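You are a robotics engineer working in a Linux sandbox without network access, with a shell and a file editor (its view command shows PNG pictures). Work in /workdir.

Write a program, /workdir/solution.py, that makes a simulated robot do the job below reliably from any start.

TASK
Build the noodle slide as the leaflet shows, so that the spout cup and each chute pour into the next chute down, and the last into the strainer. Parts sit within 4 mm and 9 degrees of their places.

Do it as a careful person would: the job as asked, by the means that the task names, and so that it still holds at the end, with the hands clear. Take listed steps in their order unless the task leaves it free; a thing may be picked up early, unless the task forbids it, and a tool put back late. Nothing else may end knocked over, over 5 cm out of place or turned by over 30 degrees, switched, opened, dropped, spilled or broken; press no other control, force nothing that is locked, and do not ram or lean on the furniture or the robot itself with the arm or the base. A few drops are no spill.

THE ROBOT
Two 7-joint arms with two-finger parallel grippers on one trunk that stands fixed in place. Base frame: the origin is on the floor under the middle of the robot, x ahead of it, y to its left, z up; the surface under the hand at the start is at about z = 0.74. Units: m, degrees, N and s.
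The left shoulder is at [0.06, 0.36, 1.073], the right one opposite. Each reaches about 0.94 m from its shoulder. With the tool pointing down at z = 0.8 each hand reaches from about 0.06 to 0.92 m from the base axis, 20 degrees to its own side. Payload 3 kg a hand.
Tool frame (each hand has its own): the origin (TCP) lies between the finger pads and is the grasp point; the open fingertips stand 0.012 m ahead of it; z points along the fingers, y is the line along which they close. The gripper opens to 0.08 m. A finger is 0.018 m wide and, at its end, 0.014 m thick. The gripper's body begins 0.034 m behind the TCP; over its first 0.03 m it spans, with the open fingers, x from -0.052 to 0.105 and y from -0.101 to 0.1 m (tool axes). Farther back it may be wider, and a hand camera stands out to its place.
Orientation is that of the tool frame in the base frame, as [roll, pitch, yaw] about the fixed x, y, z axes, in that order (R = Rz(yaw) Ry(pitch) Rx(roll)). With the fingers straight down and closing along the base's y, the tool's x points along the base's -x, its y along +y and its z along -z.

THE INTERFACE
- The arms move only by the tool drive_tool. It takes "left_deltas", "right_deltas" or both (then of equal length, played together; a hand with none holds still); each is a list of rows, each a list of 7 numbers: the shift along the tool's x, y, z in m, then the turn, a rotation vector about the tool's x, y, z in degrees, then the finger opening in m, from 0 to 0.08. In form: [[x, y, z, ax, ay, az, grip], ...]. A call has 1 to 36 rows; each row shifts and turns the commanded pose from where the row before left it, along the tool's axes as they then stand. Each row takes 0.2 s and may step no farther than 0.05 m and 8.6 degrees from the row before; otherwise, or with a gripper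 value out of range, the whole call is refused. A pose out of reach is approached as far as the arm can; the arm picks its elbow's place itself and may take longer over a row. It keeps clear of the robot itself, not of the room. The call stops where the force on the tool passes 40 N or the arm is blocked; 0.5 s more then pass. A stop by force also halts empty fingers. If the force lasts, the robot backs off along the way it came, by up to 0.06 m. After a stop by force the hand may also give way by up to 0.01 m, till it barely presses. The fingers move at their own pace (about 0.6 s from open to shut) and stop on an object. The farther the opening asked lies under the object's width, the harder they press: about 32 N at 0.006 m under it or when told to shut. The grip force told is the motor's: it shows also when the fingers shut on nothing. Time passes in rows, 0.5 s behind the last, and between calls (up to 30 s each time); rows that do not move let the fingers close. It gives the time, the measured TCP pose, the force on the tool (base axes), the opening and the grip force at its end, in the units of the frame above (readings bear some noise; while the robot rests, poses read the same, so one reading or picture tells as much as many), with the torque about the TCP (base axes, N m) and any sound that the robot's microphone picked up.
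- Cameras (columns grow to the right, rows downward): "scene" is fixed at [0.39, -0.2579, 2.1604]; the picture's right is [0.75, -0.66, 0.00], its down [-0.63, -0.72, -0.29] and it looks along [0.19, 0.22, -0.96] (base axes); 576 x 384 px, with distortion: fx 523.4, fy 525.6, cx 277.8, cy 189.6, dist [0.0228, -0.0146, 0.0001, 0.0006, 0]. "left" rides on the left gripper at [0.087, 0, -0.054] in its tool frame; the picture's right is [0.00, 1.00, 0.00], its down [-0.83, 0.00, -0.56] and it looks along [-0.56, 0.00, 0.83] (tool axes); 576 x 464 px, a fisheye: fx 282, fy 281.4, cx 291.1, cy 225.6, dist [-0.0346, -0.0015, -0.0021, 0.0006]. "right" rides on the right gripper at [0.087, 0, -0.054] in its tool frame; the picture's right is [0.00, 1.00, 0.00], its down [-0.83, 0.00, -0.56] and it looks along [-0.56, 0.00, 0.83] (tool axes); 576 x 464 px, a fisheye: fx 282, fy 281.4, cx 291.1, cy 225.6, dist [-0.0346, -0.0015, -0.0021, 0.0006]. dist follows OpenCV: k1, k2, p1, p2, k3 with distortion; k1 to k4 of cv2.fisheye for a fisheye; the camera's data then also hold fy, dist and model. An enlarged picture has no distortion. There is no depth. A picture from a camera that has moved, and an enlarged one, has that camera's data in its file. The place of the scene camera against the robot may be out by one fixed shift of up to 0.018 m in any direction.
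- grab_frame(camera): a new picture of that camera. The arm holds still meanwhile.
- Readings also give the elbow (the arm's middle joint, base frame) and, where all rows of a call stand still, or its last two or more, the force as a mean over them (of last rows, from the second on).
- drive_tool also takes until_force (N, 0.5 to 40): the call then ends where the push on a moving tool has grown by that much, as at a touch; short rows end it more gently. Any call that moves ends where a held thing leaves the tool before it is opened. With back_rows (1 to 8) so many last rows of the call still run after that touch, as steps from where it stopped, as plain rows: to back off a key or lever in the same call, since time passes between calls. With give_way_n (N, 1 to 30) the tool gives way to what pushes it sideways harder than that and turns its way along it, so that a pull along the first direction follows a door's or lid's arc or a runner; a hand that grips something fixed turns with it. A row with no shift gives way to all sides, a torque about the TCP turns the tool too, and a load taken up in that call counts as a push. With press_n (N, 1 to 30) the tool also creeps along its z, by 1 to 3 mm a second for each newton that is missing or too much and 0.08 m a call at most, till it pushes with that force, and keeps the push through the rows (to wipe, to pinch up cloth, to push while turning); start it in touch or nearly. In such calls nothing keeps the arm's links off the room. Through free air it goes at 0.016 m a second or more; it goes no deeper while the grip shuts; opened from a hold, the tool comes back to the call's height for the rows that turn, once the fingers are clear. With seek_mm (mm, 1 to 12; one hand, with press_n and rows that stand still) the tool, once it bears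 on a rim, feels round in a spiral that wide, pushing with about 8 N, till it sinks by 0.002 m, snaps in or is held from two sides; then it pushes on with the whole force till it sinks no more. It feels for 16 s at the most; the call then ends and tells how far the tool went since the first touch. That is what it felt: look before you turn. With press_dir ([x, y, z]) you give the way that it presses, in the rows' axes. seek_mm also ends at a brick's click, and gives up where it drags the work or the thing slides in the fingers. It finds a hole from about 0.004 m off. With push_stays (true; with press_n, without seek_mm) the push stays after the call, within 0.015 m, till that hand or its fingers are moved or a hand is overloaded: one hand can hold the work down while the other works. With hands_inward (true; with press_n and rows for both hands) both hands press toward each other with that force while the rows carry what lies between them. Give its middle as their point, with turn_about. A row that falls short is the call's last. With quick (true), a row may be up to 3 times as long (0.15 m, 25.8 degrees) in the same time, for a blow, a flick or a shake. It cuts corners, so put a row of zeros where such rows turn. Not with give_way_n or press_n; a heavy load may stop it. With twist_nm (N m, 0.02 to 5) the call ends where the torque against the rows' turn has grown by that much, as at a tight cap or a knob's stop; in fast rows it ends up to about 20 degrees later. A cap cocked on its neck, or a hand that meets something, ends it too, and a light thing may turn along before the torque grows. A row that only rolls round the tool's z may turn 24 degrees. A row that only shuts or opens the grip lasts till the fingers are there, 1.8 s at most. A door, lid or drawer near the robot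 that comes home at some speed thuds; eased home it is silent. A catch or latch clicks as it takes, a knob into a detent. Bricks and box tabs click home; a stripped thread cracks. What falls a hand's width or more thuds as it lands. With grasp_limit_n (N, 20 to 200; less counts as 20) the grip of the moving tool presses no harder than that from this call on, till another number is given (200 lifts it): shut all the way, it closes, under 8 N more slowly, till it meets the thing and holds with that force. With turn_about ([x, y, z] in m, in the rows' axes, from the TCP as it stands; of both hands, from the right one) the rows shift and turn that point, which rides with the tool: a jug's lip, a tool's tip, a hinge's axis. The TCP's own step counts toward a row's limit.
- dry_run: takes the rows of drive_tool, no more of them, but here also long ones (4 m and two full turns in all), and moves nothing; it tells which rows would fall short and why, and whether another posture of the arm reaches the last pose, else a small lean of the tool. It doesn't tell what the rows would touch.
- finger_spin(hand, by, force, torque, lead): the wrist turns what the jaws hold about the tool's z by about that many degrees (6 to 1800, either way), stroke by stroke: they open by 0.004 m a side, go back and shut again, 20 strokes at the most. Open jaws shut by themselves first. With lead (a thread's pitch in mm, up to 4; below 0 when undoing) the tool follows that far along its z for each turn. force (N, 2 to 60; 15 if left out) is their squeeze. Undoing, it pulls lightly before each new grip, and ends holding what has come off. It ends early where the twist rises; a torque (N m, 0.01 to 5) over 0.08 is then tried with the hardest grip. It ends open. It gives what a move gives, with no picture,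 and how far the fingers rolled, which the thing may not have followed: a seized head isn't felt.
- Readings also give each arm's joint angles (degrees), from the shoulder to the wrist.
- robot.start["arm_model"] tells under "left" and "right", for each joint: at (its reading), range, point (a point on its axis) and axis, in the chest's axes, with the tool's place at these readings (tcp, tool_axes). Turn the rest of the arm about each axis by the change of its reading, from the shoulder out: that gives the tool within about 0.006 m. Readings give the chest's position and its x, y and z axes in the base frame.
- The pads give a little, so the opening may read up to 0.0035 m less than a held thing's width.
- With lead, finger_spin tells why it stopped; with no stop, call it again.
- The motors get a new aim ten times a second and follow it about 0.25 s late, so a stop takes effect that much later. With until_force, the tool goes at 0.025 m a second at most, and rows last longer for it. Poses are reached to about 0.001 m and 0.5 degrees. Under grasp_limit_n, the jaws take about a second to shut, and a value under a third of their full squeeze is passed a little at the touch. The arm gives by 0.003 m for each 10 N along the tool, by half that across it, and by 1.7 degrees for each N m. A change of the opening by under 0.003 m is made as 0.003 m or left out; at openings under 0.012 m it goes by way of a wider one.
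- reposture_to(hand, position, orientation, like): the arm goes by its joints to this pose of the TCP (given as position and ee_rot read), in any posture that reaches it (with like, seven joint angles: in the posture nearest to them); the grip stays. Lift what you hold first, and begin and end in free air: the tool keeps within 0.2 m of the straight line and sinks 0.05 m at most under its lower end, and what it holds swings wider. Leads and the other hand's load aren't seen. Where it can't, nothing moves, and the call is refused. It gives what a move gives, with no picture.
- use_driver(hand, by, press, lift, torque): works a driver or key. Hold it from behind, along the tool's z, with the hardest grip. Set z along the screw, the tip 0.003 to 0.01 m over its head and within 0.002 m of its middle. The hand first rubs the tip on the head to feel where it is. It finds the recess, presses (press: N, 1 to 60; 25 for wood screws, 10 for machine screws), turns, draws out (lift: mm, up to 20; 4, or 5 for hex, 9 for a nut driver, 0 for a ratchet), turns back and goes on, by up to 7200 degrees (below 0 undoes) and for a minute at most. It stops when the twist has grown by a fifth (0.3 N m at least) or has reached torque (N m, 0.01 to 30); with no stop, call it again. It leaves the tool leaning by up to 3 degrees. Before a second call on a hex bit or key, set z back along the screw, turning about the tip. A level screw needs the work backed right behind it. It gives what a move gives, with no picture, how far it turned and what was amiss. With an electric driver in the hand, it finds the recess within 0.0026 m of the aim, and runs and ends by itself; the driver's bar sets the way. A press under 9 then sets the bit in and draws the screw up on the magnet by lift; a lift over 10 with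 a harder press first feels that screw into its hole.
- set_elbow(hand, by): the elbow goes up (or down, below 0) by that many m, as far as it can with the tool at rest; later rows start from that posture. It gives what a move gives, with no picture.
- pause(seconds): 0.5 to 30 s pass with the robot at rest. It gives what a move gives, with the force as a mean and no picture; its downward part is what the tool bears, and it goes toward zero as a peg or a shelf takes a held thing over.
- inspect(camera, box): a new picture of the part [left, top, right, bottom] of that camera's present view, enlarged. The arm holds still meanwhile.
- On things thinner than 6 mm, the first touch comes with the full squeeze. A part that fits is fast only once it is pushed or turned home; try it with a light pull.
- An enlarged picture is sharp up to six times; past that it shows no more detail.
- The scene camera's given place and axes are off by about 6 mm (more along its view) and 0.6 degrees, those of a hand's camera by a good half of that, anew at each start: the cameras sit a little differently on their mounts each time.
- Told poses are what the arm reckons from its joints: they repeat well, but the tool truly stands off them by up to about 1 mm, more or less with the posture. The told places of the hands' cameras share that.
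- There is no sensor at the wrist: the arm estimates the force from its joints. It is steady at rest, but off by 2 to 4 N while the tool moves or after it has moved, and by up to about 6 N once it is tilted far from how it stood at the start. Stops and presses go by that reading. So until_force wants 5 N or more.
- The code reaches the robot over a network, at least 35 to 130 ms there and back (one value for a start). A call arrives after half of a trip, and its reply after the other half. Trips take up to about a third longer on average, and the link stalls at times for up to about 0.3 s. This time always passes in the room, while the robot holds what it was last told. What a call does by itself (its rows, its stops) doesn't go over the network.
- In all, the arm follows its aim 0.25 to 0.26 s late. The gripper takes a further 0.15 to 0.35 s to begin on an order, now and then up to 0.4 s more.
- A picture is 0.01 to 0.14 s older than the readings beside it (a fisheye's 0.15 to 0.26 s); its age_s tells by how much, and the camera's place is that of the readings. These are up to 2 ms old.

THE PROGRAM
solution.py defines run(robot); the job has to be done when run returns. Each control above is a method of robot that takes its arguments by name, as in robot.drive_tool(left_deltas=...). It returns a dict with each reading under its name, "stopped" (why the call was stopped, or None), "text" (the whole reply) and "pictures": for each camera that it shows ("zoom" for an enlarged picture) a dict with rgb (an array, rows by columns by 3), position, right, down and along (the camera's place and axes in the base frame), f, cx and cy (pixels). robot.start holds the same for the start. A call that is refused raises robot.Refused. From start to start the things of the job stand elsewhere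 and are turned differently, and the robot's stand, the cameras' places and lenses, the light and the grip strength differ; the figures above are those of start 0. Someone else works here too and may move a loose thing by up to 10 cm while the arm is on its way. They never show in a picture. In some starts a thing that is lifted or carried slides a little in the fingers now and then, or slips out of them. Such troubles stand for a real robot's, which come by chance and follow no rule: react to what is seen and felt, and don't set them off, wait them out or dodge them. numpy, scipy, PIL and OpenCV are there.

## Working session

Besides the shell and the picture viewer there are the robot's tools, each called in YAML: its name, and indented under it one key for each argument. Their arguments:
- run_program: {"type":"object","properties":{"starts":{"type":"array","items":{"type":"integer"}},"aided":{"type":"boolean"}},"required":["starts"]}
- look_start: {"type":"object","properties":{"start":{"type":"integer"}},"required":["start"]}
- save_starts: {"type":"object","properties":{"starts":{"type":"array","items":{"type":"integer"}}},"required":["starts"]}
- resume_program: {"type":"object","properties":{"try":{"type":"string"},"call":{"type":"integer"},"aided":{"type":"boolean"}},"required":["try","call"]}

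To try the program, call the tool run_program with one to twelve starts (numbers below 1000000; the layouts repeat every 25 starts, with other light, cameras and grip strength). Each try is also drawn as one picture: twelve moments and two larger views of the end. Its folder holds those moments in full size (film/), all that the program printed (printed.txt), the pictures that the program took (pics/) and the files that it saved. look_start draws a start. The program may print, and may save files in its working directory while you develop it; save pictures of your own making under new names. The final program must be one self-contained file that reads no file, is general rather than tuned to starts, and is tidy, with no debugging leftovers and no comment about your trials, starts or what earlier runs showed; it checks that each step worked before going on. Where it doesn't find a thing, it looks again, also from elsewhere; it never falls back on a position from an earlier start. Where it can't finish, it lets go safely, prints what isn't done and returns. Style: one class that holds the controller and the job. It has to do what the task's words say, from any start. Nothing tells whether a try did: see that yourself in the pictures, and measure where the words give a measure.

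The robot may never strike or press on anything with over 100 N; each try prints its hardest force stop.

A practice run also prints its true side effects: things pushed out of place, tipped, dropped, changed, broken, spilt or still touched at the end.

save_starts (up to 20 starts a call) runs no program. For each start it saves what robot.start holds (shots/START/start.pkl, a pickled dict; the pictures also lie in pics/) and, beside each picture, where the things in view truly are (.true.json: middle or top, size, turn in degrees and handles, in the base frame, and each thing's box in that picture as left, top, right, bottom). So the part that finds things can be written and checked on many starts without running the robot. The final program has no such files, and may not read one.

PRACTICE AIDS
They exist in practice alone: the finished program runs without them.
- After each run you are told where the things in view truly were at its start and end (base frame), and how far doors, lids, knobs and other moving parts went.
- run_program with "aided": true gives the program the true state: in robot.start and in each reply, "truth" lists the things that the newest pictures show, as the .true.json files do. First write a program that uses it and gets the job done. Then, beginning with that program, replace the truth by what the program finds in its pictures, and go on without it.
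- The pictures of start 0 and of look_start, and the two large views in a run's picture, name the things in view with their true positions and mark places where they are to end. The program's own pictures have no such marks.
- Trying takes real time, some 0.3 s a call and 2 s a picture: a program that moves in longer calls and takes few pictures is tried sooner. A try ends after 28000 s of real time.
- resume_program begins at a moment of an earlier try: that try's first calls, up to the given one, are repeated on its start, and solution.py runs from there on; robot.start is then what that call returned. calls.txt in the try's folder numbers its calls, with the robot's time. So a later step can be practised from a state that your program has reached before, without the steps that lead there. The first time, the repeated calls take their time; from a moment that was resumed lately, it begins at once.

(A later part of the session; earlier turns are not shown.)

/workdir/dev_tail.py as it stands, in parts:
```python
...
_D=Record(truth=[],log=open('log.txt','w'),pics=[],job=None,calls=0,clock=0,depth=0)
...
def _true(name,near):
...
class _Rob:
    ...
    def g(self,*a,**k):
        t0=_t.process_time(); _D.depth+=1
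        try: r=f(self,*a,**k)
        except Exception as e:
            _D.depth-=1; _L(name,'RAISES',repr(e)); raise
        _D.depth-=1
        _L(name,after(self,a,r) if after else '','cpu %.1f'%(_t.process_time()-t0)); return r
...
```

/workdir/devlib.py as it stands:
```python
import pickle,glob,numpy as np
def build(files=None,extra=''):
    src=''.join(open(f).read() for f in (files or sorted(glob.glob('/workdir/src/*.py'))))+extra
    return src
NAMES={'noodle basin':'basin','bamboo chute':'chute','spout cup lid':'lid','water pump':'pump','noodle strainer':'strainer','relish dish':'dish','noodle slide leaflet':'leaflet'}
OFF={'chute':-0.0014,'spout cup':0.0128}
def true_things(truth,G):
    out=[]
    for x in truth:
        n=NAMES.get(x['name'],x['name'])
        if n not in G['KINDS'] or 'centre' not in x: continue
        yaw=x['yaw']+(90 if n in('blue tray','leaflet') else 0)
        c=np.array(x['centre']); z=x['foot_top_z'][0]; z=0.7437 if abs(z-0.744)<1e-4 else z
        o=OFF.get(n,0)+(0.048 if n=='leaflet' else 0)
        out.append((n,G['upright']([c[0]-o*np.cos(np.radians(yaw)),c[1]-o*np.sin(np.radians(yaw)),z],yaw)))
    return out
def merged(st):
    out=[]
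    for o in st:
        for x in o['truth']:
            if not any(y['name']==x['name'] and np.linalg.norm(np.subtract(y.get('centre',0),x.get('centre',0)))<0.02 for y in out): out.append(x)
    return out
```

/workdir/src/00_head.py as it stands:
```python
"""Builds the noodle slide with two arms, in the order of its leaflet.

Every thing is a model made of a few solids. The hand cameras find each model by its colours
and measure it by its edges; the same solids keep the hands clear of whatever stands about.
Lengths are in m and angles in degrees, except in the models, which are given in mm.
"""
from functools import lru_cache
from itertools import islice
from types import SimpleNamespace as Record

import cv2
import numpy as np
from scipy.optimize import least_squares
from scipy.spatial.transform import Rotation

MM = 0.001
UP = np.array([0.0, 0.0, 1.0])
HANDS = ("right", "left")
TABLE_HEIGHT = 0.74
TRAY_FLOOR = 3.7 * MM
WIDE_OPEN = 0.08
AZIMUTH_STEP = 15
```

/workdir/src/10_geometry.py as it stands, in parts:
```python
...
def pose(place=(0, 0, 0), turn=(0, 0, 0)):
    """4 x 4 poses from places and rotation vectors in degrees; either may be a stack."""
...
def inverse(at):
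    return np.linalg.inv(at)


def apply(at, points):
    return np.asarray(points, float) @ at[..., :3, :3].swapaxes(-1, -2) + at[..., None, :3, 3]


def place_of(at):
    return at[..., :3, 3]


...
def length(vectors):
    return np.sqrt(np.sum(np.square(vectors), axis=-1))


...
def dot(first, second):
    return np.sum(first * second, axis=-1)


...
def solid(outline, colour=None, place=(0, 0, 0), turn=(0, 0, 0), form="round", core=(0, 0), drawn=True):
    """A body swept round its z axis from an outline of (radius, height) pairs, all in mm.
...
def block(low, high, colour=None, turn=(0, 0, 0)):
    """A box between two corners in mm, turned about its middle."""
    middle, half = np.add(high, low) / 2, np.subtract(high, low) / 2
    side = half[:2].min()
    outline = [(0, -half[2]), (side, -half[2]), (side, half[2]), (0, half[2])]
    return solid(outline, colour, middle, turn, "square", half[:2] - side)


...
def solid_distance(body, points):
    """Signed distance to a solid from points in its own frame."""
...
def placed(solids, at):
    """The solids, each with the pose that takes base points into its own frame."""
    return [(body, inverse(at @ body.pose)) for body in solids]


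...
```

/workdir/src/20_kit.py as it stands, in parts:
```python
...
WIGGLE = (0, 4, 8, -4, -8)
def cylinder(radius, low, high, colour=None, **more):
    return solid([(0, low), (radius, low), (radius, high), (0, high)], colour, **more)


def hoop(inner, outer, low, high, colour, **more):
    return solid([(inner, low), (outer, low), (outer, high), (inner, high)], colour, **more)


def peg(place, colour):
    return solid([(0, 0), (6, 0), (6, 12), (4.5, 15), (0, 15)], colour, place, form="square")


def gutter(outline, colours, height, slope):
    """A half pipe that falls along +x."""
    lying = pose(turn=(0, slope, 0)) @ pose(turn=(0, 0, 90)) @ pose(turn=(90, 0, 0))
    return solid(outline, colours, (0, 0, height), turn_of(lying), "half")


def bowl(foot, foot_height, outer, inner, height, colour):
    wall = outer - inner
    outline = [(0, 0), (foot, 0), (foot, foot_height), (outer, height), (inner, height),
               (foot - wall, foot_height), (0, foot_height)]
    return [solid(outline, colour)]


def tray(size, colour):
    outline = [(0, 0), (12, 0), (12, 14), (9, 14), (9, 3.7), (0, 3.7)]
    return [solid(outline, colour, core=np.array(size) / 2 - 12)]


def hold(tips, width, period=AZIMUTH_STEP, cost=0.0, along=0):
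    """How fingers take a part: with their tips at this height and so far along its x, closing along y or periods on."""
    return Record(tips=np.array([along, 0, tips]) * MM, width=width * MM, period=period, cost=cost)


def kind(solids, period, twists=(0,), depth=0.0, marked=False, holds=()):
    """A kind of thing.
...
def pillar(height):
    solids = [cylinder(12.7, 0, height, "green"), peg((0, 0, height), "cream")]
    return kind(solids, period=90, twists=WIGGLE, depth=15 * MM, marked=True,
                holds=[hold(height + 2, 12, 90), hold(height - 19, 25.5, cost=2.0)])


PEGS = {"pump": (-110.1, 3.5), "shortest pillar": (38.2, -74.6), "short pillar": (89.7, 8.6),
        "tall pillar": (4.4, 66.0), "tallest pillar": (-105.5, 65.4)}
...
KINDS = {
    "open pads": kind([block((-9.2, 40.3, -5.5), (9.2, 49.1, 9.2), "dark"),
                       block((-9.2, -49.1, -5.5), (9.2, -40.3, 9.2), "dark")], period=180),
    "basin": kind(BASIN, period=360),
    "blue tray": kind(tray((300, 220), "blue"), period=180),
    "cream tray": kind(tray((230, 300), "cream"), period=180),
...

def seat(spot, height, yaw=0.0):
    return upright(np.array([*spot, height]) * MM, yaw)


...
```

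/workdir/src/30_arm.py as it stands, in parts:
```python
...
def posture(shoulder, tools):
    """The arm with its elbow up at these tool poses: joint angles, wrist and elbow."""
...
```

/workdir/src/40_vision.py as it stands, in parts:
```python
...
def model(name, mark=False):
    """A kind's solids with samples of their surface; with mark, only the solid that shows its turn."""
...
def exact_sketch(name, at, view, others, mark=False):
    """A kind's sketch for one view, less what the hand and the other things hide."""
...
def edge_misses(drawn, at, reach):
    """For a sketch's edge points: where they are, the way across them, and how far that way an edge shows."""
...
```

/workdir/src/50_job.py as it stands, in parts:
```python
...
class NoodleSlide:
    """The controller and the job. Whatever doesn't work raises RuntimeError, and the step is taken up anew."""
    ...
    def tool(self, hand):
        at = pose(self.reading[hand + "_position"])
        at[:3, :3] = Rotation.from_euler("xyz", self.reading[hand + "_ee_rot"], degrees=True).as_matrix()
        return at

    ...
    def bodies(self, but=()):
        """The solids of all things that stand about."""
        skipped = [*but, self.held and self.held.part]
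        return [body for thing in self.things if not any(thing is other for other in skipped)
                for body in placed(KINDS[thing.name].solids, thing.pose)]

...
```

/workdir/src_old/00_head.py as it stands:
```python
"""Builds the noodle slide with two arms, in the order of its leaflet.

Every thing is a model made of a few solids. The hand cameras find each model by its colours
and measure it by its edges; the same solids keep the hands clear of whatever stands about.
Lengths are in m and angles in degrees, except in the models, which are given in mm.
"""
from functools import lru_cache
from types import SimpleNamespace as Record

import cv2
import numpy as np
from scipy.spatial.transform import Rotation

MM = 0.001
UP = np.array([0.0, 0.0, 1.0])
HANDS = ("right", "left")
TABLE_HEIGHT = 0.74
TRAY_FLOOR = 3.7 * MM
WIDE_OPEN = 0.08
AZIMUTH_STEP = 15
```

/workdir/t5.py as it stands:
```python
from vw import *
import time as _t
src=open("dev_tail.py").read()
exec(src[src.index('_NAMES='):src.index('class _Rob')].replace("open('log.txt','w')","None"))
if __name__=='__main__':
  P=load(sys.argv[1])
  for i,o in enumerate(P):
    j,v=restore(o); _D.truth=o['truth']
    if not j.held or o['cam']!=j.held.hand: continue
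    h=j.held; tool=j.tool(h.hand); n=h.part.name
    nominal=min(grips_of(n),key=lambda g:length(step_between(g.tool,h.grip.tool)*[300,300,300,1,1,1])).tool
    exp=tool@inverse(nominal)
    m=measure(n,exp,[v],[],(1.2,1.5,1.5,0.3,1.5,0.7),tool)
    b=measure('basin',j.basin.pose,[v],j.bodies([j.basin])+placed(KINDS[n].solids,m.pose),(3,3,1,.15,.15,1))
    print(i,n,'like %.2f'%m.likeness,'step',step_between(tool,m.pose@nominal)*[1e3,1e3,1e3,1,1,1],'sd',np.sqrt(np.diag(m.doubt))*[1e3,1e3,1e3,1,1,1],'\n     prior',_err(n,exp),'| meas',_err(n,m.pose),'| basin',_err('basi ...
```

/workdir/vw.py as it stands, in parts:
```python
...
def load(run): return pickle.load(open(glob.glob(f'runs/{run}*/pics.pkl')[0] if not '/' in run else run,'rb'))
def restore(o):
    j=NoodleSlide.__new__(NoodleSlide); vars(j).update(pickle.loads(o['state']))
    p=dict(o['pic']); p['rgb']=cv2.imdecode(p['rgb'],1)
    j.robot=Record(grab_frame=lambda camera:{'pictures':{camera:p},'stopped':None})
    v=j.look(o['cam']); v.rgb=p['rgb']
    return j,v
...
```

View /workdir/runs/020_start13/film.png

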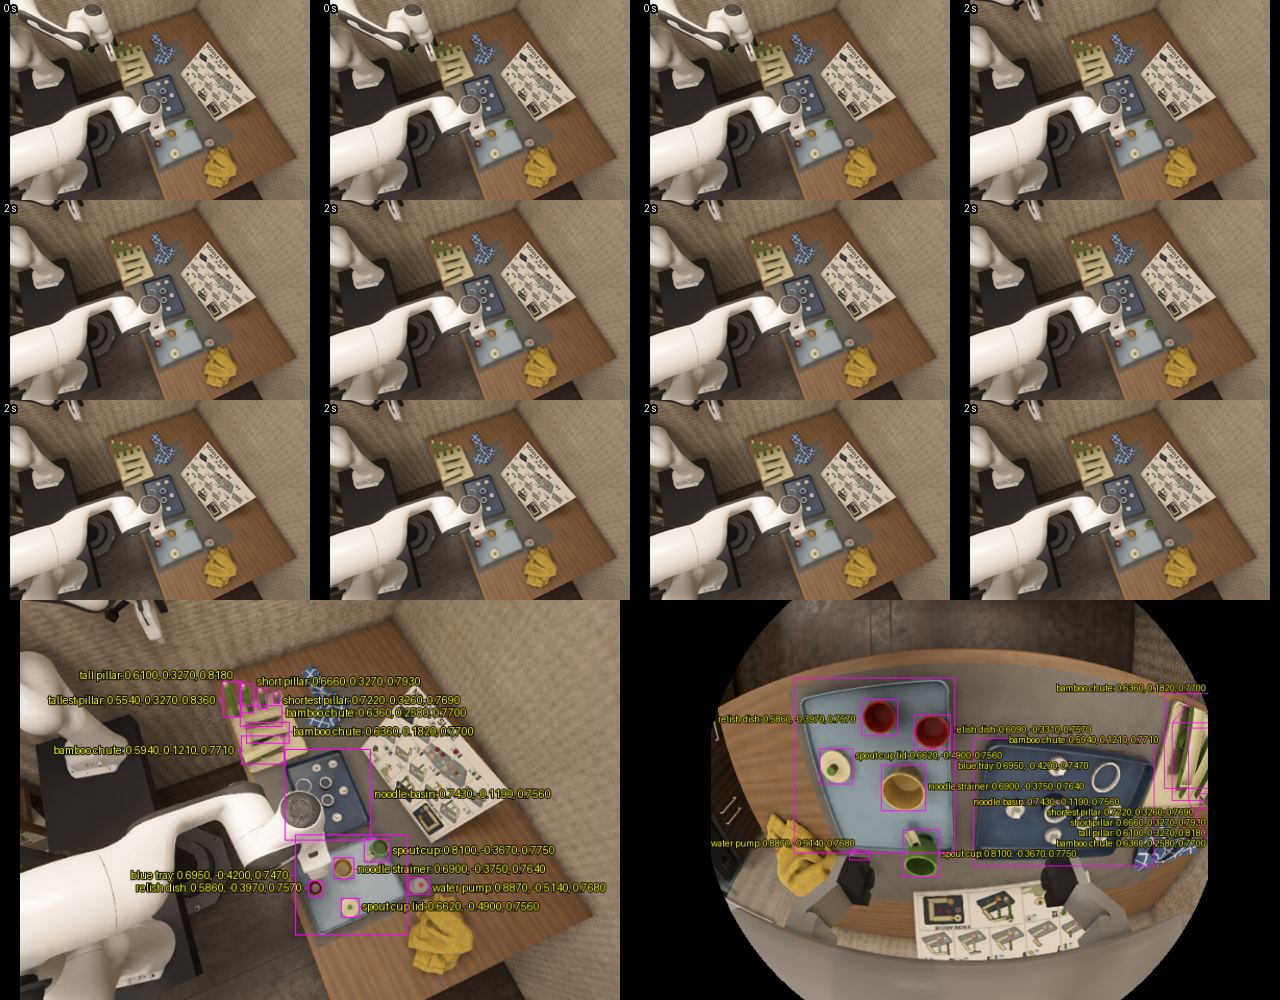

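```bash
cd /workdir; cat > lg.sh <<'E'
#!/bin/bash
# lg.sh run from to
awk -v a=$2 -v b=$3 '$1>=a && $1<=b' runs/$1*/log.txt | grep -v "find (" | sed 's/ sd \[[^]]*\]//; s/found \[[^]]*\] \[[^]]*\]//; s/stop: None \[\]//; s/cpu.*//; s/^ *\([0-9]*\) *[0-9.]* *[0-9]* /\1/; s/  */ /g; s/\[ /[/g; s/ \]/]/g; s/RuntimeError//; s/until_force/uf/; s/measure/m/' | cut -c1-${4:-190}
E
chmod +x lg.sh; ./lg.sh 020_start2 155 212 | grep -v "press_n"
```

```text
155 PIC 40 left
155 m tallest pillar like 0.50 share 1.00 step [-0.2 0.6 -0. -0. 0.1 1.3] err [-0.8 -0.1 0.3] yaw -0.8 lean 0.1/0
156 drive left 4 {'uf': 7} [561.3 465.9 927.9] F [0.6 0.2 0.6] w 0.03 
158 fetch w 11.2 err [-0.1 0. 0.9] yaw -0.9 lean 0.2/0 
158 plan tallest pillar left final=True effort 0.0 tilt 0 open 30/12 along 0 
160 PIC 41 left
160 m tallest pillar like 0.30 share 0.70 step [-0.3 -0.8 -0.4 -0.6 0.1 0.] err [-0.7 0.1 -0.4] yaw -0.4 lean 0.5/0
160 m tallest pillar like 0.42 share 0.66 step [0.1 3.4 2.8 1.6 -0.2 -0.] err [-0.7 0.8 2.7] yaw -0.4 lean 1.7/0
160 m basin like 0.21 share 0.41 step [-0.2 -0.8 -0.1 -0. 0. -0.3] err [-0.8 -0.1 -0.1] yaw -0.8 lean 0.0/0
162 drive left 1 {'uf': 6} [734.2 136.5 950.9] F [0.7 0. -0.4] w 0.0112 stop: force [] 
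167 !!MOVED tall pillar [-6. -9. 1.] to [0.734, 0.016, 0.827] yaw -88.0 -88.0 tilt 8 foot 0.751 [('right', [0.42, -0.4788, 1.1017]), ('left', [0.7342, 0.137, 0.9807])]
167 !!MOVED bamboo chute [-12. -17. 1.] to [0.727, 0.01, 0.912] yaw -88.0 -88.0 tilt 8 foot 0.877 [('right', [0.42, -0.4788, 1.1017]), ('left', [0.7342, 0.137, 0.9807])]
167 lower RAISES ("the tallest pillar didn't sink into its place")
167 deliver RAISES ("the tallest pillar didn't sink into its place")
167 plan tallest pillar left final=True effort 0.0 tilt 2 open 30/12 along 1 
169 PIC 42 left
169 m tallest pillar like 0.41 share 0.66 step [-0.2 -1.2 -0.3 -0.6 0.1 -0.] err [-0.7 0.6 3.3] yaw -1.3 lean 0.9/1
169 m tallest pillar like 0.44 share 0.67 step [-0.2 -0.9 0.6 -0.7 0.1 0.] err [-0.6 1. 4.2] yaw -1.3 lean 1.0/1
169 m basin like 0.19 share 0.41 step [1.6 0.9 0.1 -0. -0. -0.7] err [-0.8 -0.7 0.1] yaw -0.5 lean 0.0/0
171 drive left 1 {'uf': 6} [736.7 133.8 935.9] F [-0.4 -0.2 1.] w 0.0115 stop: force [] 
172 lower twist 0 gap 2.6 err [-1.2 -0.4 -0.] yaw -0.5 lean 0.0/0 
174 PIC 43 left
174 m basin like 0.12 share 0.40 step [0.1 -0. 0. -0. -0. 0.3] err [-0.9 -0.7 0.] yaw -0.1 lean 0.0/0
174 m tallest pillar like 0.52 share 1.00 step [-0.1 -0.5 0.9 -0.8 0.4 0.4] err [-1.5 0.7 0.9] yaw 0.3 lean 0.9/0
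174 check_seated 
174 deliver 
174 take_step ==== tallest pillar err [-1.9 -0.2 0.] yaw -0.1 lean 0.0/0 
174 plan spout cup right final=True effort 1.1 tilt 20 open 72/54 along 0 
177 PIC 44 right
177 m spout cup like 0.39 share 0.96 step [-2.1 3.4 0.1 -0.1 0. 6.9] err [3.1 2.5 -1.5] yaw -6.4 lean 0.1/0
178 drive right 4 {'uf': 7} [814.7 -208.9 801.1] F [-0.3 -0.9 1.9] w 0.072 
180 fetch w 53.7 err [1.7 4.6 58.6] yaw -12.4 lean 0.3/21 
180 plan spout cup right final=True effort 0.7 tilt 20 open 72/54 along 0 
181 !!SLID spout cup [-4.1 8.9 6.] tilt 0 z 0.744
181 drive right 19 {} [803.5 -210. 851.6] F [0.1 -0.7 -0.6] w 0.0 stop: stopped in row 1 (right hand): the held thing left the tool; the commanded pose is now the md one [] 
181 deliver RAISES ('the right hand was stopped: stopped in row 1 (right hand): the held thing left the tool; the commanded pose is now the md one')
184 PIC 45 right
186 PIC 46 right
186 look_for spout cup 
186 plan spout cup right final=True effort 1.1 tilt 20 open 72/54 along 0 
188 PIC 47 right
188 m spout cup like 0.41 share 1.00 step [-1.5 1.1 0.2 0.1 -0. 1.3] err [0.6 1.2 -1.] yaw -0.2 lean 0.1/0
189 drive right 4 {'uf': 7} [798.3 -204. 801.7] F [-0.7 -1. 0.7] w 0.072 
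191 fetch w 53.5 err [0.6 0.9 -1.6] yaw -0.2 lean 0.1/0 
191 plan spout cup right final=True effort 0.7 tilt 20 open 72/54 along 0 
193 PIC 48 right
193 m spout cup like 0.35 share 0.86 step [-0.5 0.1 1. -0.3 0.3 -0.9] err [2.4 1.2 0.6] yaw -0.9 lean 0.4/0
193 m spout cup like 0.34 share 0.87 step [-0.4 0. 0.9 -0.3 0.2 -0.8] err [2.3 1.2 0.5] yaw -0.8 lean 0.4/0
193 m basin like 0.10 share 0.08 step [-1.5 5.9 0.1 -0. -0. 0.1] err [4.9 1. 0.1] yaw -0.0 lean 0.0/0
195 drive right 1 {'uf': 6} [739.5 134.3 980.3] F [-0.7 -1. -0.3] w 0.0535 stop: force [] 
195 lower twist 0 gap 0.2 err [2.4 0.9 0.1] yaw -1.0 lean 0.0/0 
196 !!MOVED tall pillar [6. 6. -1.] to [0.741, 0.023, 0.826] yaw -88.0 -89.0 tilt 0 foot 0.752 [('right', [0.7399, 0.1344, 1.0295]), ('left', [0.4188, 0.4786, 1.0997])]
196 !!MOVED bamboo chute [13. 14. 0.] to [0.741, 0.025, 0.912] yaw -88.0 -89.0 tilt 0 foot 0.885 [('right', [0.7399, 0.1344, 1.0295]), ('left', [0.4188, 0.4786, 1.0997])]
197 PIC 49 right
197 m basin like 0.08 share 0.08 step [-0.3 0.4 0. 0. 0. 0.1] err [5.3 1.3 0.] yaw 0.1 lean 0.0/0
197 m spout cup like 0.41 share 1.00 step [1.3 -1.7 -1.1 0.6 -0. 0.8] err [1.5 1. -1.1] yaw -0.1 lean 0.6/0
197 check_seated 
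197 deliver 
197 take_step ==== spout cup err [3.5 2.4 -0.] yaw -0.9 lean 0.0/0 
197 plan lid right final=True effort 0.4 tilt -30 open 33/15 along 0 
199 PIC 50 right
199 m lid like 0.73 share 0.93 step [0.2 -0.1 -0. -0. 0. 0.] err [-0. -0.9 -0.] yaw 0.0 lean 0.0/0
200 drive right 4 {'uf': 7} [726.4 -327. 771.7] F [-0.6 -1.9 1.8] w 0.0325 
202 fetch w 14.5 err [0.4 -0.5 -0.1] yaw 0.0 lean 0.2/0 
202 plan lid right final=True effort 0.2 tilt -30 open 33/15 along 0 
204 PIC 51 right
204 m lid like 0.49 share 0.56 step [-0.5 0.6 0.1 0.9 0.9 0.] err [-0.4 0.2 -0.2] yaw 0.0 lean 1.3/2
204 m lid like 0.54 share 0.57 step [-0.6 0.5 1.3 0.1 0.1 0.1] err [-0.1 0.4 1.] yaw 0.0 lean 0.3/2
204 m basin like 0.05 share 0.07 step [4.9 0.5 0.1 0. 0. -1.1] err [6. -3.5 0.1] yaw -1.0 lean 0.0/0
206 drive right 1 {'uf': 6} [744.2 129.2 1010.1] F [1.8 -0.8 0.6] w 0.0145 stop: force [] 
207 lower RAISES ("the lid didn't sink into its place")
207 deliver RAISES ("the lid didn't sink into its place")
207 plan lid right final=True effort 0.2 tilt -29 open 33/15 along 0 
209 PIC 52 right
209 m lid like 0.52 share 0.57 step [0. -0.2 0.2 -0.2 -0.2 0.] err [-0.5 -0.4 -0.9] yaw 0.0 lean 0.4/0
209 m lid like 0.55 share 0.58 step [-0.3 0. 1. -0.3 -0.2 -0.1] err [-0.1 -0.2 -0.1] yaw 0.0 lean 0.4/0
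209 m basin like 0.03 share 0.08 step [1.5 1. 0. -0. -0. 0.4] err [7. -5. 0.] yaw -0.6 lean 0.0/0
211 drive right 1 {'uf': 6} [743.5 127.9 1010.] F [1.3 -1. -1.9] w 0.0145 stop: force [] 
212 lower RAISES ("the lid didn't sink into its place")
212 deliver RAISES ("the lid didn't sink into its place")
212 plan lid right final=True effort 0.2 tilt -29 open 33/15 along 0 
```

```bash
cd /workdir; ./lg.sh 020_start2 162 167 | grep press_n; python3 vw.py 020_start2 "41 42 43 48" 1 2 "None" "tallest pillar,spout cup,chute"; python3 -c "
import cv2;a=cv2.imread('/workdir/v/a.png');cv2.imwrite('/workdir/v/a.png',cv2.resize(a,None,fx=1.4,fy=1.4))"
```

```text
163 drive left 2 {'press_n': 7} [734.5 136.6 950.8] F [-0.3 -1.1 9.3] w 0.0112 
164 drive left 2 {'press_n': 7} [734.6 136.8 950.8] F [-0.1 -0.9 4.5] w 0.0112 
165 drive left 3 {'press_n': 7} [734.2 137. 946.] F [0.7 0.6 0.] w 0.0112 
166 drive left 2 {'press_n': 7} [734.3 136.2 946.] F [0.4 -0.2 5.4] w 0.0115 
```

View /workdir/v/a.png

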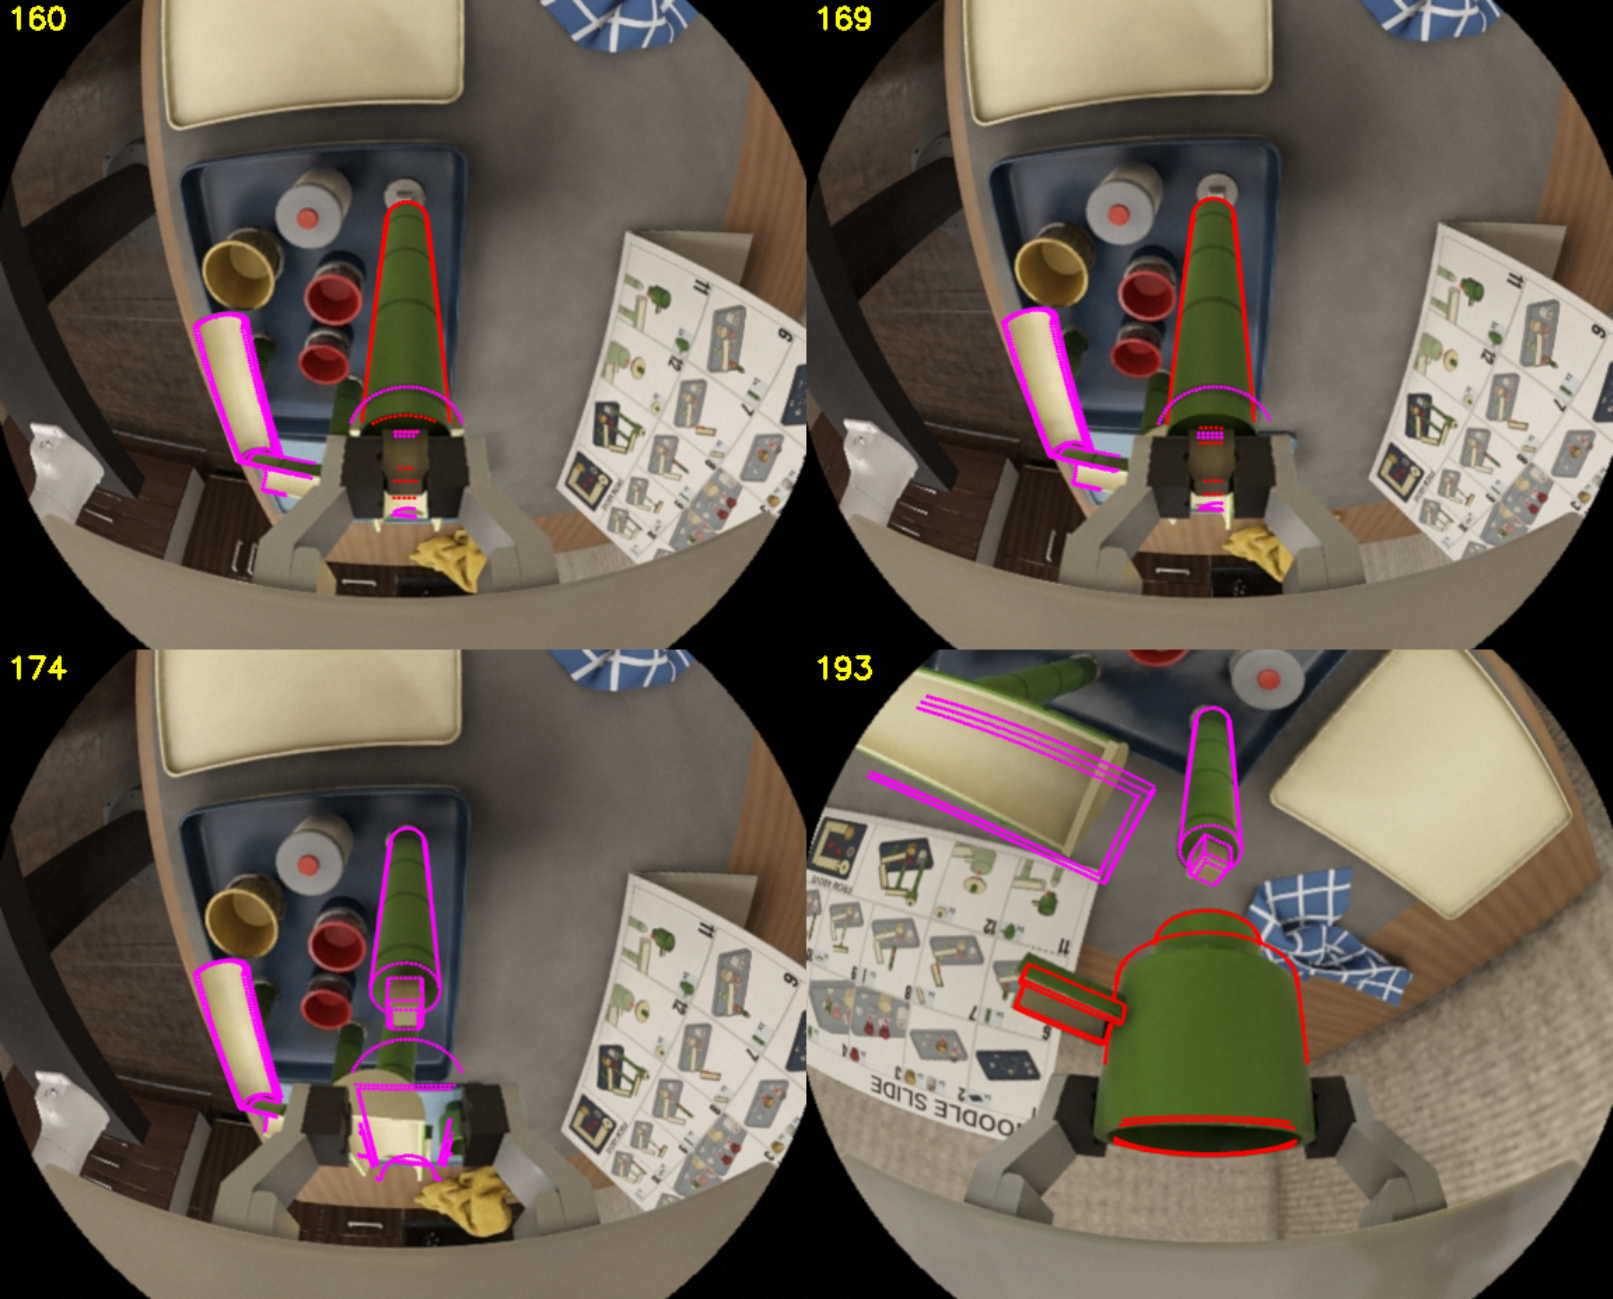

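```bash
cd /workdir; cat > refit.py <<'E'
from t5 import *
from t5 import _D,_true,_err
runs=sys.argv[2:]; names=sys.argv[1].split(',')
samples={n:[] for n in names}
for run in runs:
    P=load(run)
    for i,o in enumerate(P[8:]):
        j,v=restore(o); _D.truth=o['truth']; used=False
        for t in j.things:
            if t.name not in names: continue
            held=j.held and t is j.held.part
            at=j.tool(j.held.hand)@inverse(j.held.grip.tool) if held else t.pose
            b=_true(t.name,at)
            if not b or b[0]>0.012 or b[2].get('tilt',0)>1: continue
            T=b[1].copy()
            if not held: T[2,3]=round(at[2,3],4) if abs(at[2,3]-T[2,3])<0.0006 else T[2,3]
            if length(apply(T,model(t.name).middle)[0]-place_of(v.camera))>(0.2 if t.name!='basin' else 0.3): continue
            others=j.bodies([t])+(placed(KINDS[j.held.part.name].solids,j.tool(j.held.hand)@inverse(j.held.grip.tool)) if j.held and not held else [])
            d=exact_sketch(t.name,T,v,others)
            if d.share<0.4 or len(d.points)<30: continue
            d.view=Record(camera=v.camera,lens=v.lens,gradients=tuple(g.astype(np.float16) for g in v.gradients)); samples[t.name].append([T,d,held,run,i+8])
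            if len(samples[t.name])>60: samples[t.name].pop(np.random.randint(60))
for n in names:
    solids=[b for b in KINDS[n].solids if b.drawn]; S=samples[n]
    offs=np.cumsum([0]+[2*len(b.outline)+3 for b in solids]); K=offs[-1]
    def basis(pts):
        J=np.zeros((len(pts),3,K)); dist=np.array([abs(solid_distance(b,apply(inverse(b.pose),pts))) for b in solids]); own=dist.argmin(0)
        for k,b in enumerate(solids):
            for i in np.flatnonzero(own==k):
                q=apply(inverse(b.pose),pts[i])[0]; rho=abs(q[:2]).max() if b.form=='square' else length(q[:2])
                rad=np.array([*(q[:2]/max(rho,1e-6)),0]); best=None
                for a in range(len(b.outline)):
                    c=(a+1)%len(b.outline); p0,p1=b.outline[a],b.outline[c]; s=np.clip(dot(np.array([rho,q[2]])-p0,p1-p0)/dot(p1-p0,p1-p0),0,1); e=length(p0+s*(p1-p0)-[rho,q[2]])
                    if best is None or e<best[0]: best=(e,a,c,s)
                _,a,c,s=best
                for vtx,w in((a,1-s),(c,s)):
                    J[i,:,offs[k]+2*vtx]+=w*b.pose[:3,:3]@rad; J[i,:,offs[k]+2*vtx+1]+=w*b.pose[:3,2]
                if n in('basin','spout cup') and (k>0 or n=='basin'): J[i,:,offs[k+1]-3:offs[k+1]]=np.eye(3)
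        return J*MM
    B=[basis(s[1].points) for s in S]; p=np.zeros(K); X=np.zeros((len(S),6)); pri=np.array([.7,.7,.6,.4,.4,.6])
    for reach in (4,3,3,2.2,2.2,2.2):
        N=np.eye(K)/1.0**2; g=-p/1.0**2; keep=[]; rs=[]
        for s,Bs,x in zip(S,B,X):
            d=s[1]; at=s[0]@pose(x[:3]*MM,x[3:]); v=Record(**vars(d.view)); v.gradients=tuple(a.astype(np.float32) for a in v.gradients)
            dd=Record(view=v,points=d.points+Bs@p,tangents=d.tangents); pts,ac,miss,w=edge_misses(dd,at,reach/d.scale)
            base=apply(at,dd.points); idx=length(base[None]-pts[:,None]).argmin(1) if len(pts) else np.zeros(0,int)
            al=ac@at[:3,:3]; Jp=np.einsum('ni,nik->nk',al,Bs[idx]); Jx=np.hstack([al*MM,np.radians(np.cross(dd.points[idx],al))]); W=w*(d.scale/1.5)**2
            Nx=Jx.T*W@Jx+np.diag(pri**-2); gx=Jx.T*W@miss-x/pri**2; C=Jp.T*W@Jx; Ni=np.linalg.inv(Nx)
            N+=Jp.T*W@Jp-C@Ni@C.T; g+=Jp.T*W@miss-C@Ni@gx; keep.append((Ni,gx,C)); rs.append(np.sqrt(np.average((miss*d.scale)**2,weights=w+1e-9)) if len(w) else 0)
        dp=np.linalg.solve(N,g); p+=dp
        for x,(Ni,gx,C) in zip(X,keep): x+=Ni@(gx-C.T@dp)
    sd=np.sqrt(np.diag(np.linalg.inv(N)))
    print('==',n,len(S),'held',sum(bool(s[2]) for s in S),'rms px %.2f'%np.mean(rs),'pose mean',X.mean(0))
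    for k,b in enumerate(solids):
        q=p[offs[k]:offs[k+1]-3].reshape(-1,2); e=sd[offs[k]:offs[k+1]-3].reshape(-1,2)
        print('  ',' '.join('(%.1f%s,%.1f%s)'%(o[0]*1e3,'%+.1f'%d[0] if s[0]<.5 else '',o[1]*1e3,'%+.1f'%d[1] if s[1]<.5 else '') for o,d,s in zip(b.outline,q,e) if o[0]),p[offs[k+1]-3:offs[k+1]] if sd[offs[k+1]-1]<.99 else '')
E
R="020_start2 020_start3 020_start8 020_start9 020_start11 020_start12 020_start14"
(time python3 refit.py "shortest pillar,short pillar,tall pillar,tallest pillar,chute" $R > r1.txt 2>&1; python3 refit.py basin $R > r3.txt 2>&1) 2>&1 | grep real & python3 refit.py "pump,strainer,dish,spout cup,lid" $R > r2.txt 2>&1; wait; cat r1.txt r2.txt r3.txt
```

```text
real	0m49.820s
== shortest pillar 21 held 7 rms px 0.32 pose mean [-0.04 -0.24  0.02  0.03 -0.01 -0.  ]
   (12.7+0.4,0.0+0.4) (12.7+0.4,35.0-0.0) 
   (6.0+0.2,0.0+0.3) (6.0+0.1,12.0-0.1) (4.5-0.3,15.0+0.1) 
== short pillar 29 held 7 rms px 0.33 pose mean [ 0.04 -0.12  0.02  0.05 -0.03  0.  ]
   (12.7+0.5,0.0+0.8) (12.7+0.3,84.0-0.2) 
   (6.0+0.2,0.0+0.4) (6.0+0.1,12.0-0.3) (4.5-0.2,15.0+0.1) 
== tall pillar 24 held 7 rms px 0.33 pose mean [-0.09 -0.25  0.02 -0.1  -0.03 -0.  ]
   (12.7+0.4,0.0+0.7) (12.7+0.3,133.0+0.0) 
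   (6.0+0.2,0.0+0.3) (6.0+0.1,12.0-0.0) (4.5-0.2,15.0+0.1) 
== tallest pillar 28 held 9 rms px 0.39 pose mean [-0.12 -0.03  0.   -0.1  -0.09 -0.  ]
   (12.7+0.3,0.0-0.6) (12.7+0.4,170.0+0.2) 
   (6.0+0.1,0.0+0.2) (6.0+0.1,12.0+0.0) (4.5-0.2,15.0+0.1) 
== chute 60 held 10 rms px 0.35 pose mean [ 0.01 -0.07 -0.05 -0.09 -0.02  0.  ]
   (23.0-0.0,-75.5+0.5) (23.0-0.2,75.0+0.3) (20.0-0.2,75.0+0.4) (20.0-0.1,-72.2+0.5) 
== pump 60 held 8 rms px 0.28 pose mean [-0.02 -0.04  0.03  0.02  0.03  0.  ]
   (22.1-0.1,0.0+0.6) (22.1+0.2,46.0+0.5) (22.4-0.0,51.2+0.4) 
   (6.8+0.2,51.2+1.6) (6.8+0.0,54.6+0.5) 
== strainer 60 held 7 rms px 0.23 pose mean [ 0.04  0.02  0.01 -0.01  0.    0.  ]
   (22.5+0.2,0.0+0.7) (22.5+1.2,7.5+2.4) (31.0+0.1,40.2+0.4) (28.4-0.1,40.2+0.4) (19.9+1.1,7.5-3.0) 
== dish 60 held 5 rms px 0.26 pose mean [ 0.18 -0.03 -0.   -0.04 -0.    0.  ]
   (15.0+0.2,0.0-0.1) (15.0+1.2,5.7+2.5) (21.6+0.5,26.8-0.7) (19.1+0.2,26.8-0.6) (12.5+1.0,5.7-1.6) 
== spout cup 50 held 10 rms px 0.37 pose mean [ 0.03  0.05  0.02 -0.05 -0.01 -0.01]
   (17.0-0.2,0.0+0.5) (17.0,17.0) (27.0-0.2,17.0+0.8) (27.0-0.0,62.0+0.5) (24.0-0.2,62.0+0.7) (24.0-0.0,24.0+0.5) 
   (6.1+0.6,27.0+0.0) (8.0-0.3,27.0-0.3) (8.0+0.1,52.7+0.2) (6.1+0.6,52.7+0.1) [-0.01  0.1  -0.39]
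== lid 41 held 16 rms px 0.31 pose mean [-0.05  0.11  0.03 -0.   -0.03  0.  ]
   (23.0,0.0) (23.0,6.8) (28.0-0.1,6.8+0.5) (28.0-0.1,10.7+0.5) 
   (6.7-0.1,10.7+0.4) (7.7+0.0,24.2+0.0) 
== basin 60 held 0 rms px 0.32 pose mean [ 0.01 -0.    0.02 -0.   -0.01 -0.07]
   (25.1-0.6,6.0+0.5) (28.8-0.4,6.0+0.0) (28.8-0.1,12.2-0.1) (25.1+0.5,12.2-0.1) [-0.25  0.11  0.33]
   (15.9-0.0,6.0) (15.2-0.0,12.2) [-0.07  0.41  0.18]
   (15.9-0.1,6.0) (15.2-0.0,12.2) [-0.22 -0.41  0.2 ]
   (15.9-0.2,6.0) (15.2-0.0,12.2) [ 0.19 -0.61  0.26]
   (15.9-0.1,6.0) (15.2-0.0,12.2) [ 0.51 -0.11  0.28]
   (15.9-0.4,6.0) (15.2-0.0,12.2) [0.45 0.38 0.33]
   (6.0-0.0,0.0) (6.0+0.1,12.0) (4.5-0.0,15.0) [-0.05  0.45  0.23]
   (6.0-0.1,0.0) (6.0+0.0,12.0) (4.5-0.1,15.0) [-0.21 -0.39  0.22]
   (6.0-0.1,0.0) (6.0+0.1,12.0) (4.5-0.0,15.0) [ 0.22 -0.54  0.22]
   (6.0-0.0,0.0) (6.0+0.0,12.0) (4.5-0.1,15.0) [ 0.48 -0.02  0.25]
   (6.0-0.0,0.0) (6.0+0.0,12.0) (4.5-0.0,15.0) [0.4  0.46 0.38]
   (17.3+0.2,24.2-0.3) (21.1-0.4,24.2-0.1) (21.1-0.1,30.2+0.3) (17.3+0.7,30.2+0.2) [0.14 0.01 0.11]
   (17.3-0.4,24.2+0.4) (21.1-0.5,24.2-0.3) (21.1-0.1,30.2+0.1) (17.3+0.5,30.2+0.0) [ 0.18 -0.26  0.2 ]
```

```bash
cd /workdir; python3 - <<'E'
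def sub(f,a,b):
    s=open(f).read(); assert s.count(a)==1,(f,a,s.count(a)); open(f,'w').write(s.replace(a,b))
K='src/20_kit.py'
sub('src/00_head.py','TRAY_FLOOR = 3.7 * MM','TRAY_FLOOR = 4 * MM')
sub(K,'(9, 3.7), (0, 3.7)','(9, 4), (0, 4)')
sub(K,'[(0, 0), (6, 0), (6, 12), (4.5, 15), (0, 15)]','[(0, 0), (6.1, 0), (6.1, 12), (4.4, 15), (0, 15)]')
s=open(K).read()
a=s.index('def bowl('); b=s.index('def tray(')
s=s[:a]+s[b:]
a=s.index('PEGS = {'); b=s.index('def seat(')
s=s[:a]+'''PEGS = {"pump": (-110.15, 3.95), "shortest pillar": (38.0, -75.0), "short pillar": (89.9, 8.05),
        "tall pillar": (4.9, 65.95), "tallest pillar": (-105.1, 65.85)}
PILLARS = {"shortest pillar": 35, "short pillar": 84, "tall pillar": 133, "tallest pillar": 170}
STRAINER_RING = (-58.05, -64.1)
DISH_RINGS = ((-38.05, 11.9), (26.0, -4.05))
BASIN_HALF = np.array([150.0, 110.0])

BASIN = [
    solid([(0, 0), (15, 0), (15, 32), (12, 32), (12, 6), (0, 6)], "navy", core=BASIN_HALF - 15, drawn=False),
    solid([(24.5, 6.5), (28.4, 6.5), (28.7, 12.4), (25.6, 12.4)], "white", (*STRAINER_RING, 0)),
    *(solid([(0, 6.2), (15.8, 6.2), (15.2, 12.4), (0, 12.4)], "white", (*spot, 0)) for spot in PEGS.values()),
    *(peg((*spot, 12.4), "white") for spot in PEGS.values()),
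    *(solid([(17.2, 24.3), (20.7, 24.3), (21, 30.5), (17.9, 30.5)], "white", (*spot, 0)) for spot in DISH_RINGS),
    *(cylinder(20.7, 6, 24.3, "navy", place=(*spot, 0), drawn=False) for spot in DISH_RINGS)]
CHUTE = [
    gutter([(0, -75), (22.9, -75), (22.9, 75.3), (19.9, 75.3), (19.9, -71.8), (0, -71.8)], 43, 8),
    cylinder(15.2, 0, 19, "green", drawn=False)]
SPOUT_CUP = [
    solid([(0, 0.3), (16.8, 0.3), (16.8, 17.6), (26.8, 17.6), (27, 62.4), (23.8, 62.4), (24, 24.3), (0, 24.3)], "green"),
    gutter([(6.6, 27), (8, 27), (8, 52.8), (6.6, 52.8)], 41.1, 7)]
STRAINER = [solid([(0, 0.5), (22.7, 0.5), (23.7, 9.7), (31.1, 40.4), (28.3, 40.4), (21, 4.3), (0, 4.3)], "yellow")]
DISH = [solid([(0, 0), (15.2, 0), (16.2, 8.1), (22.1, 26), (19.3, 26), (13.5, 4), (0, 4)], "red")]
PUMP = [solid([(0, 0.4), (22, 0.4), (22.3, 46.3), (22.4, 51.4), (0, 51.4)], "white"), cylinder(6.9, 51.4, 54.9, "red")]
LID = [solid([(0, 0), (23, 0), (23, 7.1), (27.9, 7.1), (27.9, 11), (0, 11)], "cream"),
       solid([(0, 11), (6.6, 11), (7.7, 24.1), (0, 24.1)], "green")]
OPEN_PADS = [block((-9.2, 40.3, -5.5), (9.2, 49.1, 9.2), "dark"), block((-9.2, -49.1, -5.5), (9.2, -40.3, 9.2), "dark")]

KINDS = {
    "open pads": kind(OPEN_PADS, period=180),
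    "basin": kind(BASIN, period=360),
    "blue tray": kind(tray((300, 220), "blue"), period=180),
    "cream tray": kind(tray((230, 300), "cream"), period=180),
    "leaflet": kind([block((-2, -210, -8), (2, 210, 274), "paper", (0, 20, 0))], period=360),
    **{name: pillar(height) for name, height in PILLARS.items()},
    "chute": kind(CHUTE, period=360, twists=WIGGLE, depth=15 * MM,
                  holds=[hold(30 - 0.14 * along, 46, 180, abs(along) / 15, along) for along in range(-45, 46, 15)]),
    "spout cup": kind(SPOUT_CUP, period=360, twists=WIGGLE, depth=15 * MM, marked=True, holds=[hold(44, 54)]),
    "strainer": kind(STRAINER, period=0, depth=6 * MM, holds=[hold(28, 62)]),
    "dish": kind(DISH, period=0, depth=6 * MM, holds=[hold(14, 43)]),
    "pump": kind(PUMP, period=0, twists=range(0, 91, 5), depth=15 * MM, holds=[hold(28, 44.5)]),
    "lid": kind(LID, period=0, depth=7 * MM, holds=[hold(12.7, 15)]),
}


'''+s[b:]
a=s.index('def hoop('); b=s.index('def peg(')
s=s[:a]+s[b:]
s=s.replace('''def gutter(outline, colours, height, slope):
    """A half pipe that falls along +x."""
''','''def gutter(outline, height, slope):
    """A half pipe of bamboo that falls along +x."""
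    colours = tuple("green" if side == 1 else "cream" for side in range(len(outline)))
''')
s=s.replace('cylinder(12.7, 0, height, "green")','cylinder(13.05, 0.4, height, "green")').replace('hold(height - 19, 25.5','hold(height - 19, 26')
open(K,'w').write(s)
E
cat > t10.py <<'E'
from t5 import *
from t5 import _D,_true,_err
def fk(m,q,chest):
    T=np.eye(4); pts=[]
    for k in range(7):
        p=np.array(m['point'][k]); pts.append(apply(T,p)[0]+chest)
        T=T@pose(p)@pose(turn=np.array(m['axis'][k])*(q[k]-m['at'][k]))@pose(-p)
    return np.array(pts)
if __name__=='__main__':
  for run in sys.argv[1:]:
    P=load(run); st=pickle.load(open('shots/%d/start.pkl'%(int(run.split('start')[1])%25),'rb')); out=[]
    for i,o in enumerate(P):
        d=pickle.loads(o['state']); j=NoodleSlide.__new__(NoodleSlide); vars(j).update(d); h=o['cam']; r=j.reading
        a=posture(j.shoulder[h],j.tool(h)); pts=fk(st['arm_model'][h],r[h+'_joint angles'],np.array(r['chest position']))
        de=length(np.array(r[h+'_elbow'])-a.elbow); dw=length(pts[5]-a.wrist)
        if de>0.09 or dw>0.03: out.append('%d%s e%.0f w%.0f y%.2f'%(i,h[0],de*1000,dw*1000,r[h+'_elbow'][1]))
    print(run,' | '.join(out))
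E
python3 t10.py 020_start2 020_start3 020_start11 020_start12 020_start14
```

```text
020_start2 
020_start3 
020_start11 12r e13 w34 y-0.22 | 31l e108 w33 y0.41 | 53r e130 w47 y-0.07 | 54r e125 w44 y-0.07 | 55l e90 w25 y0.36 | 56l e106 w27 y0.33 | 57l e107 w27 y0.33 | 58r e126 w33 y-0.27
020_start12 
020_start14 
```

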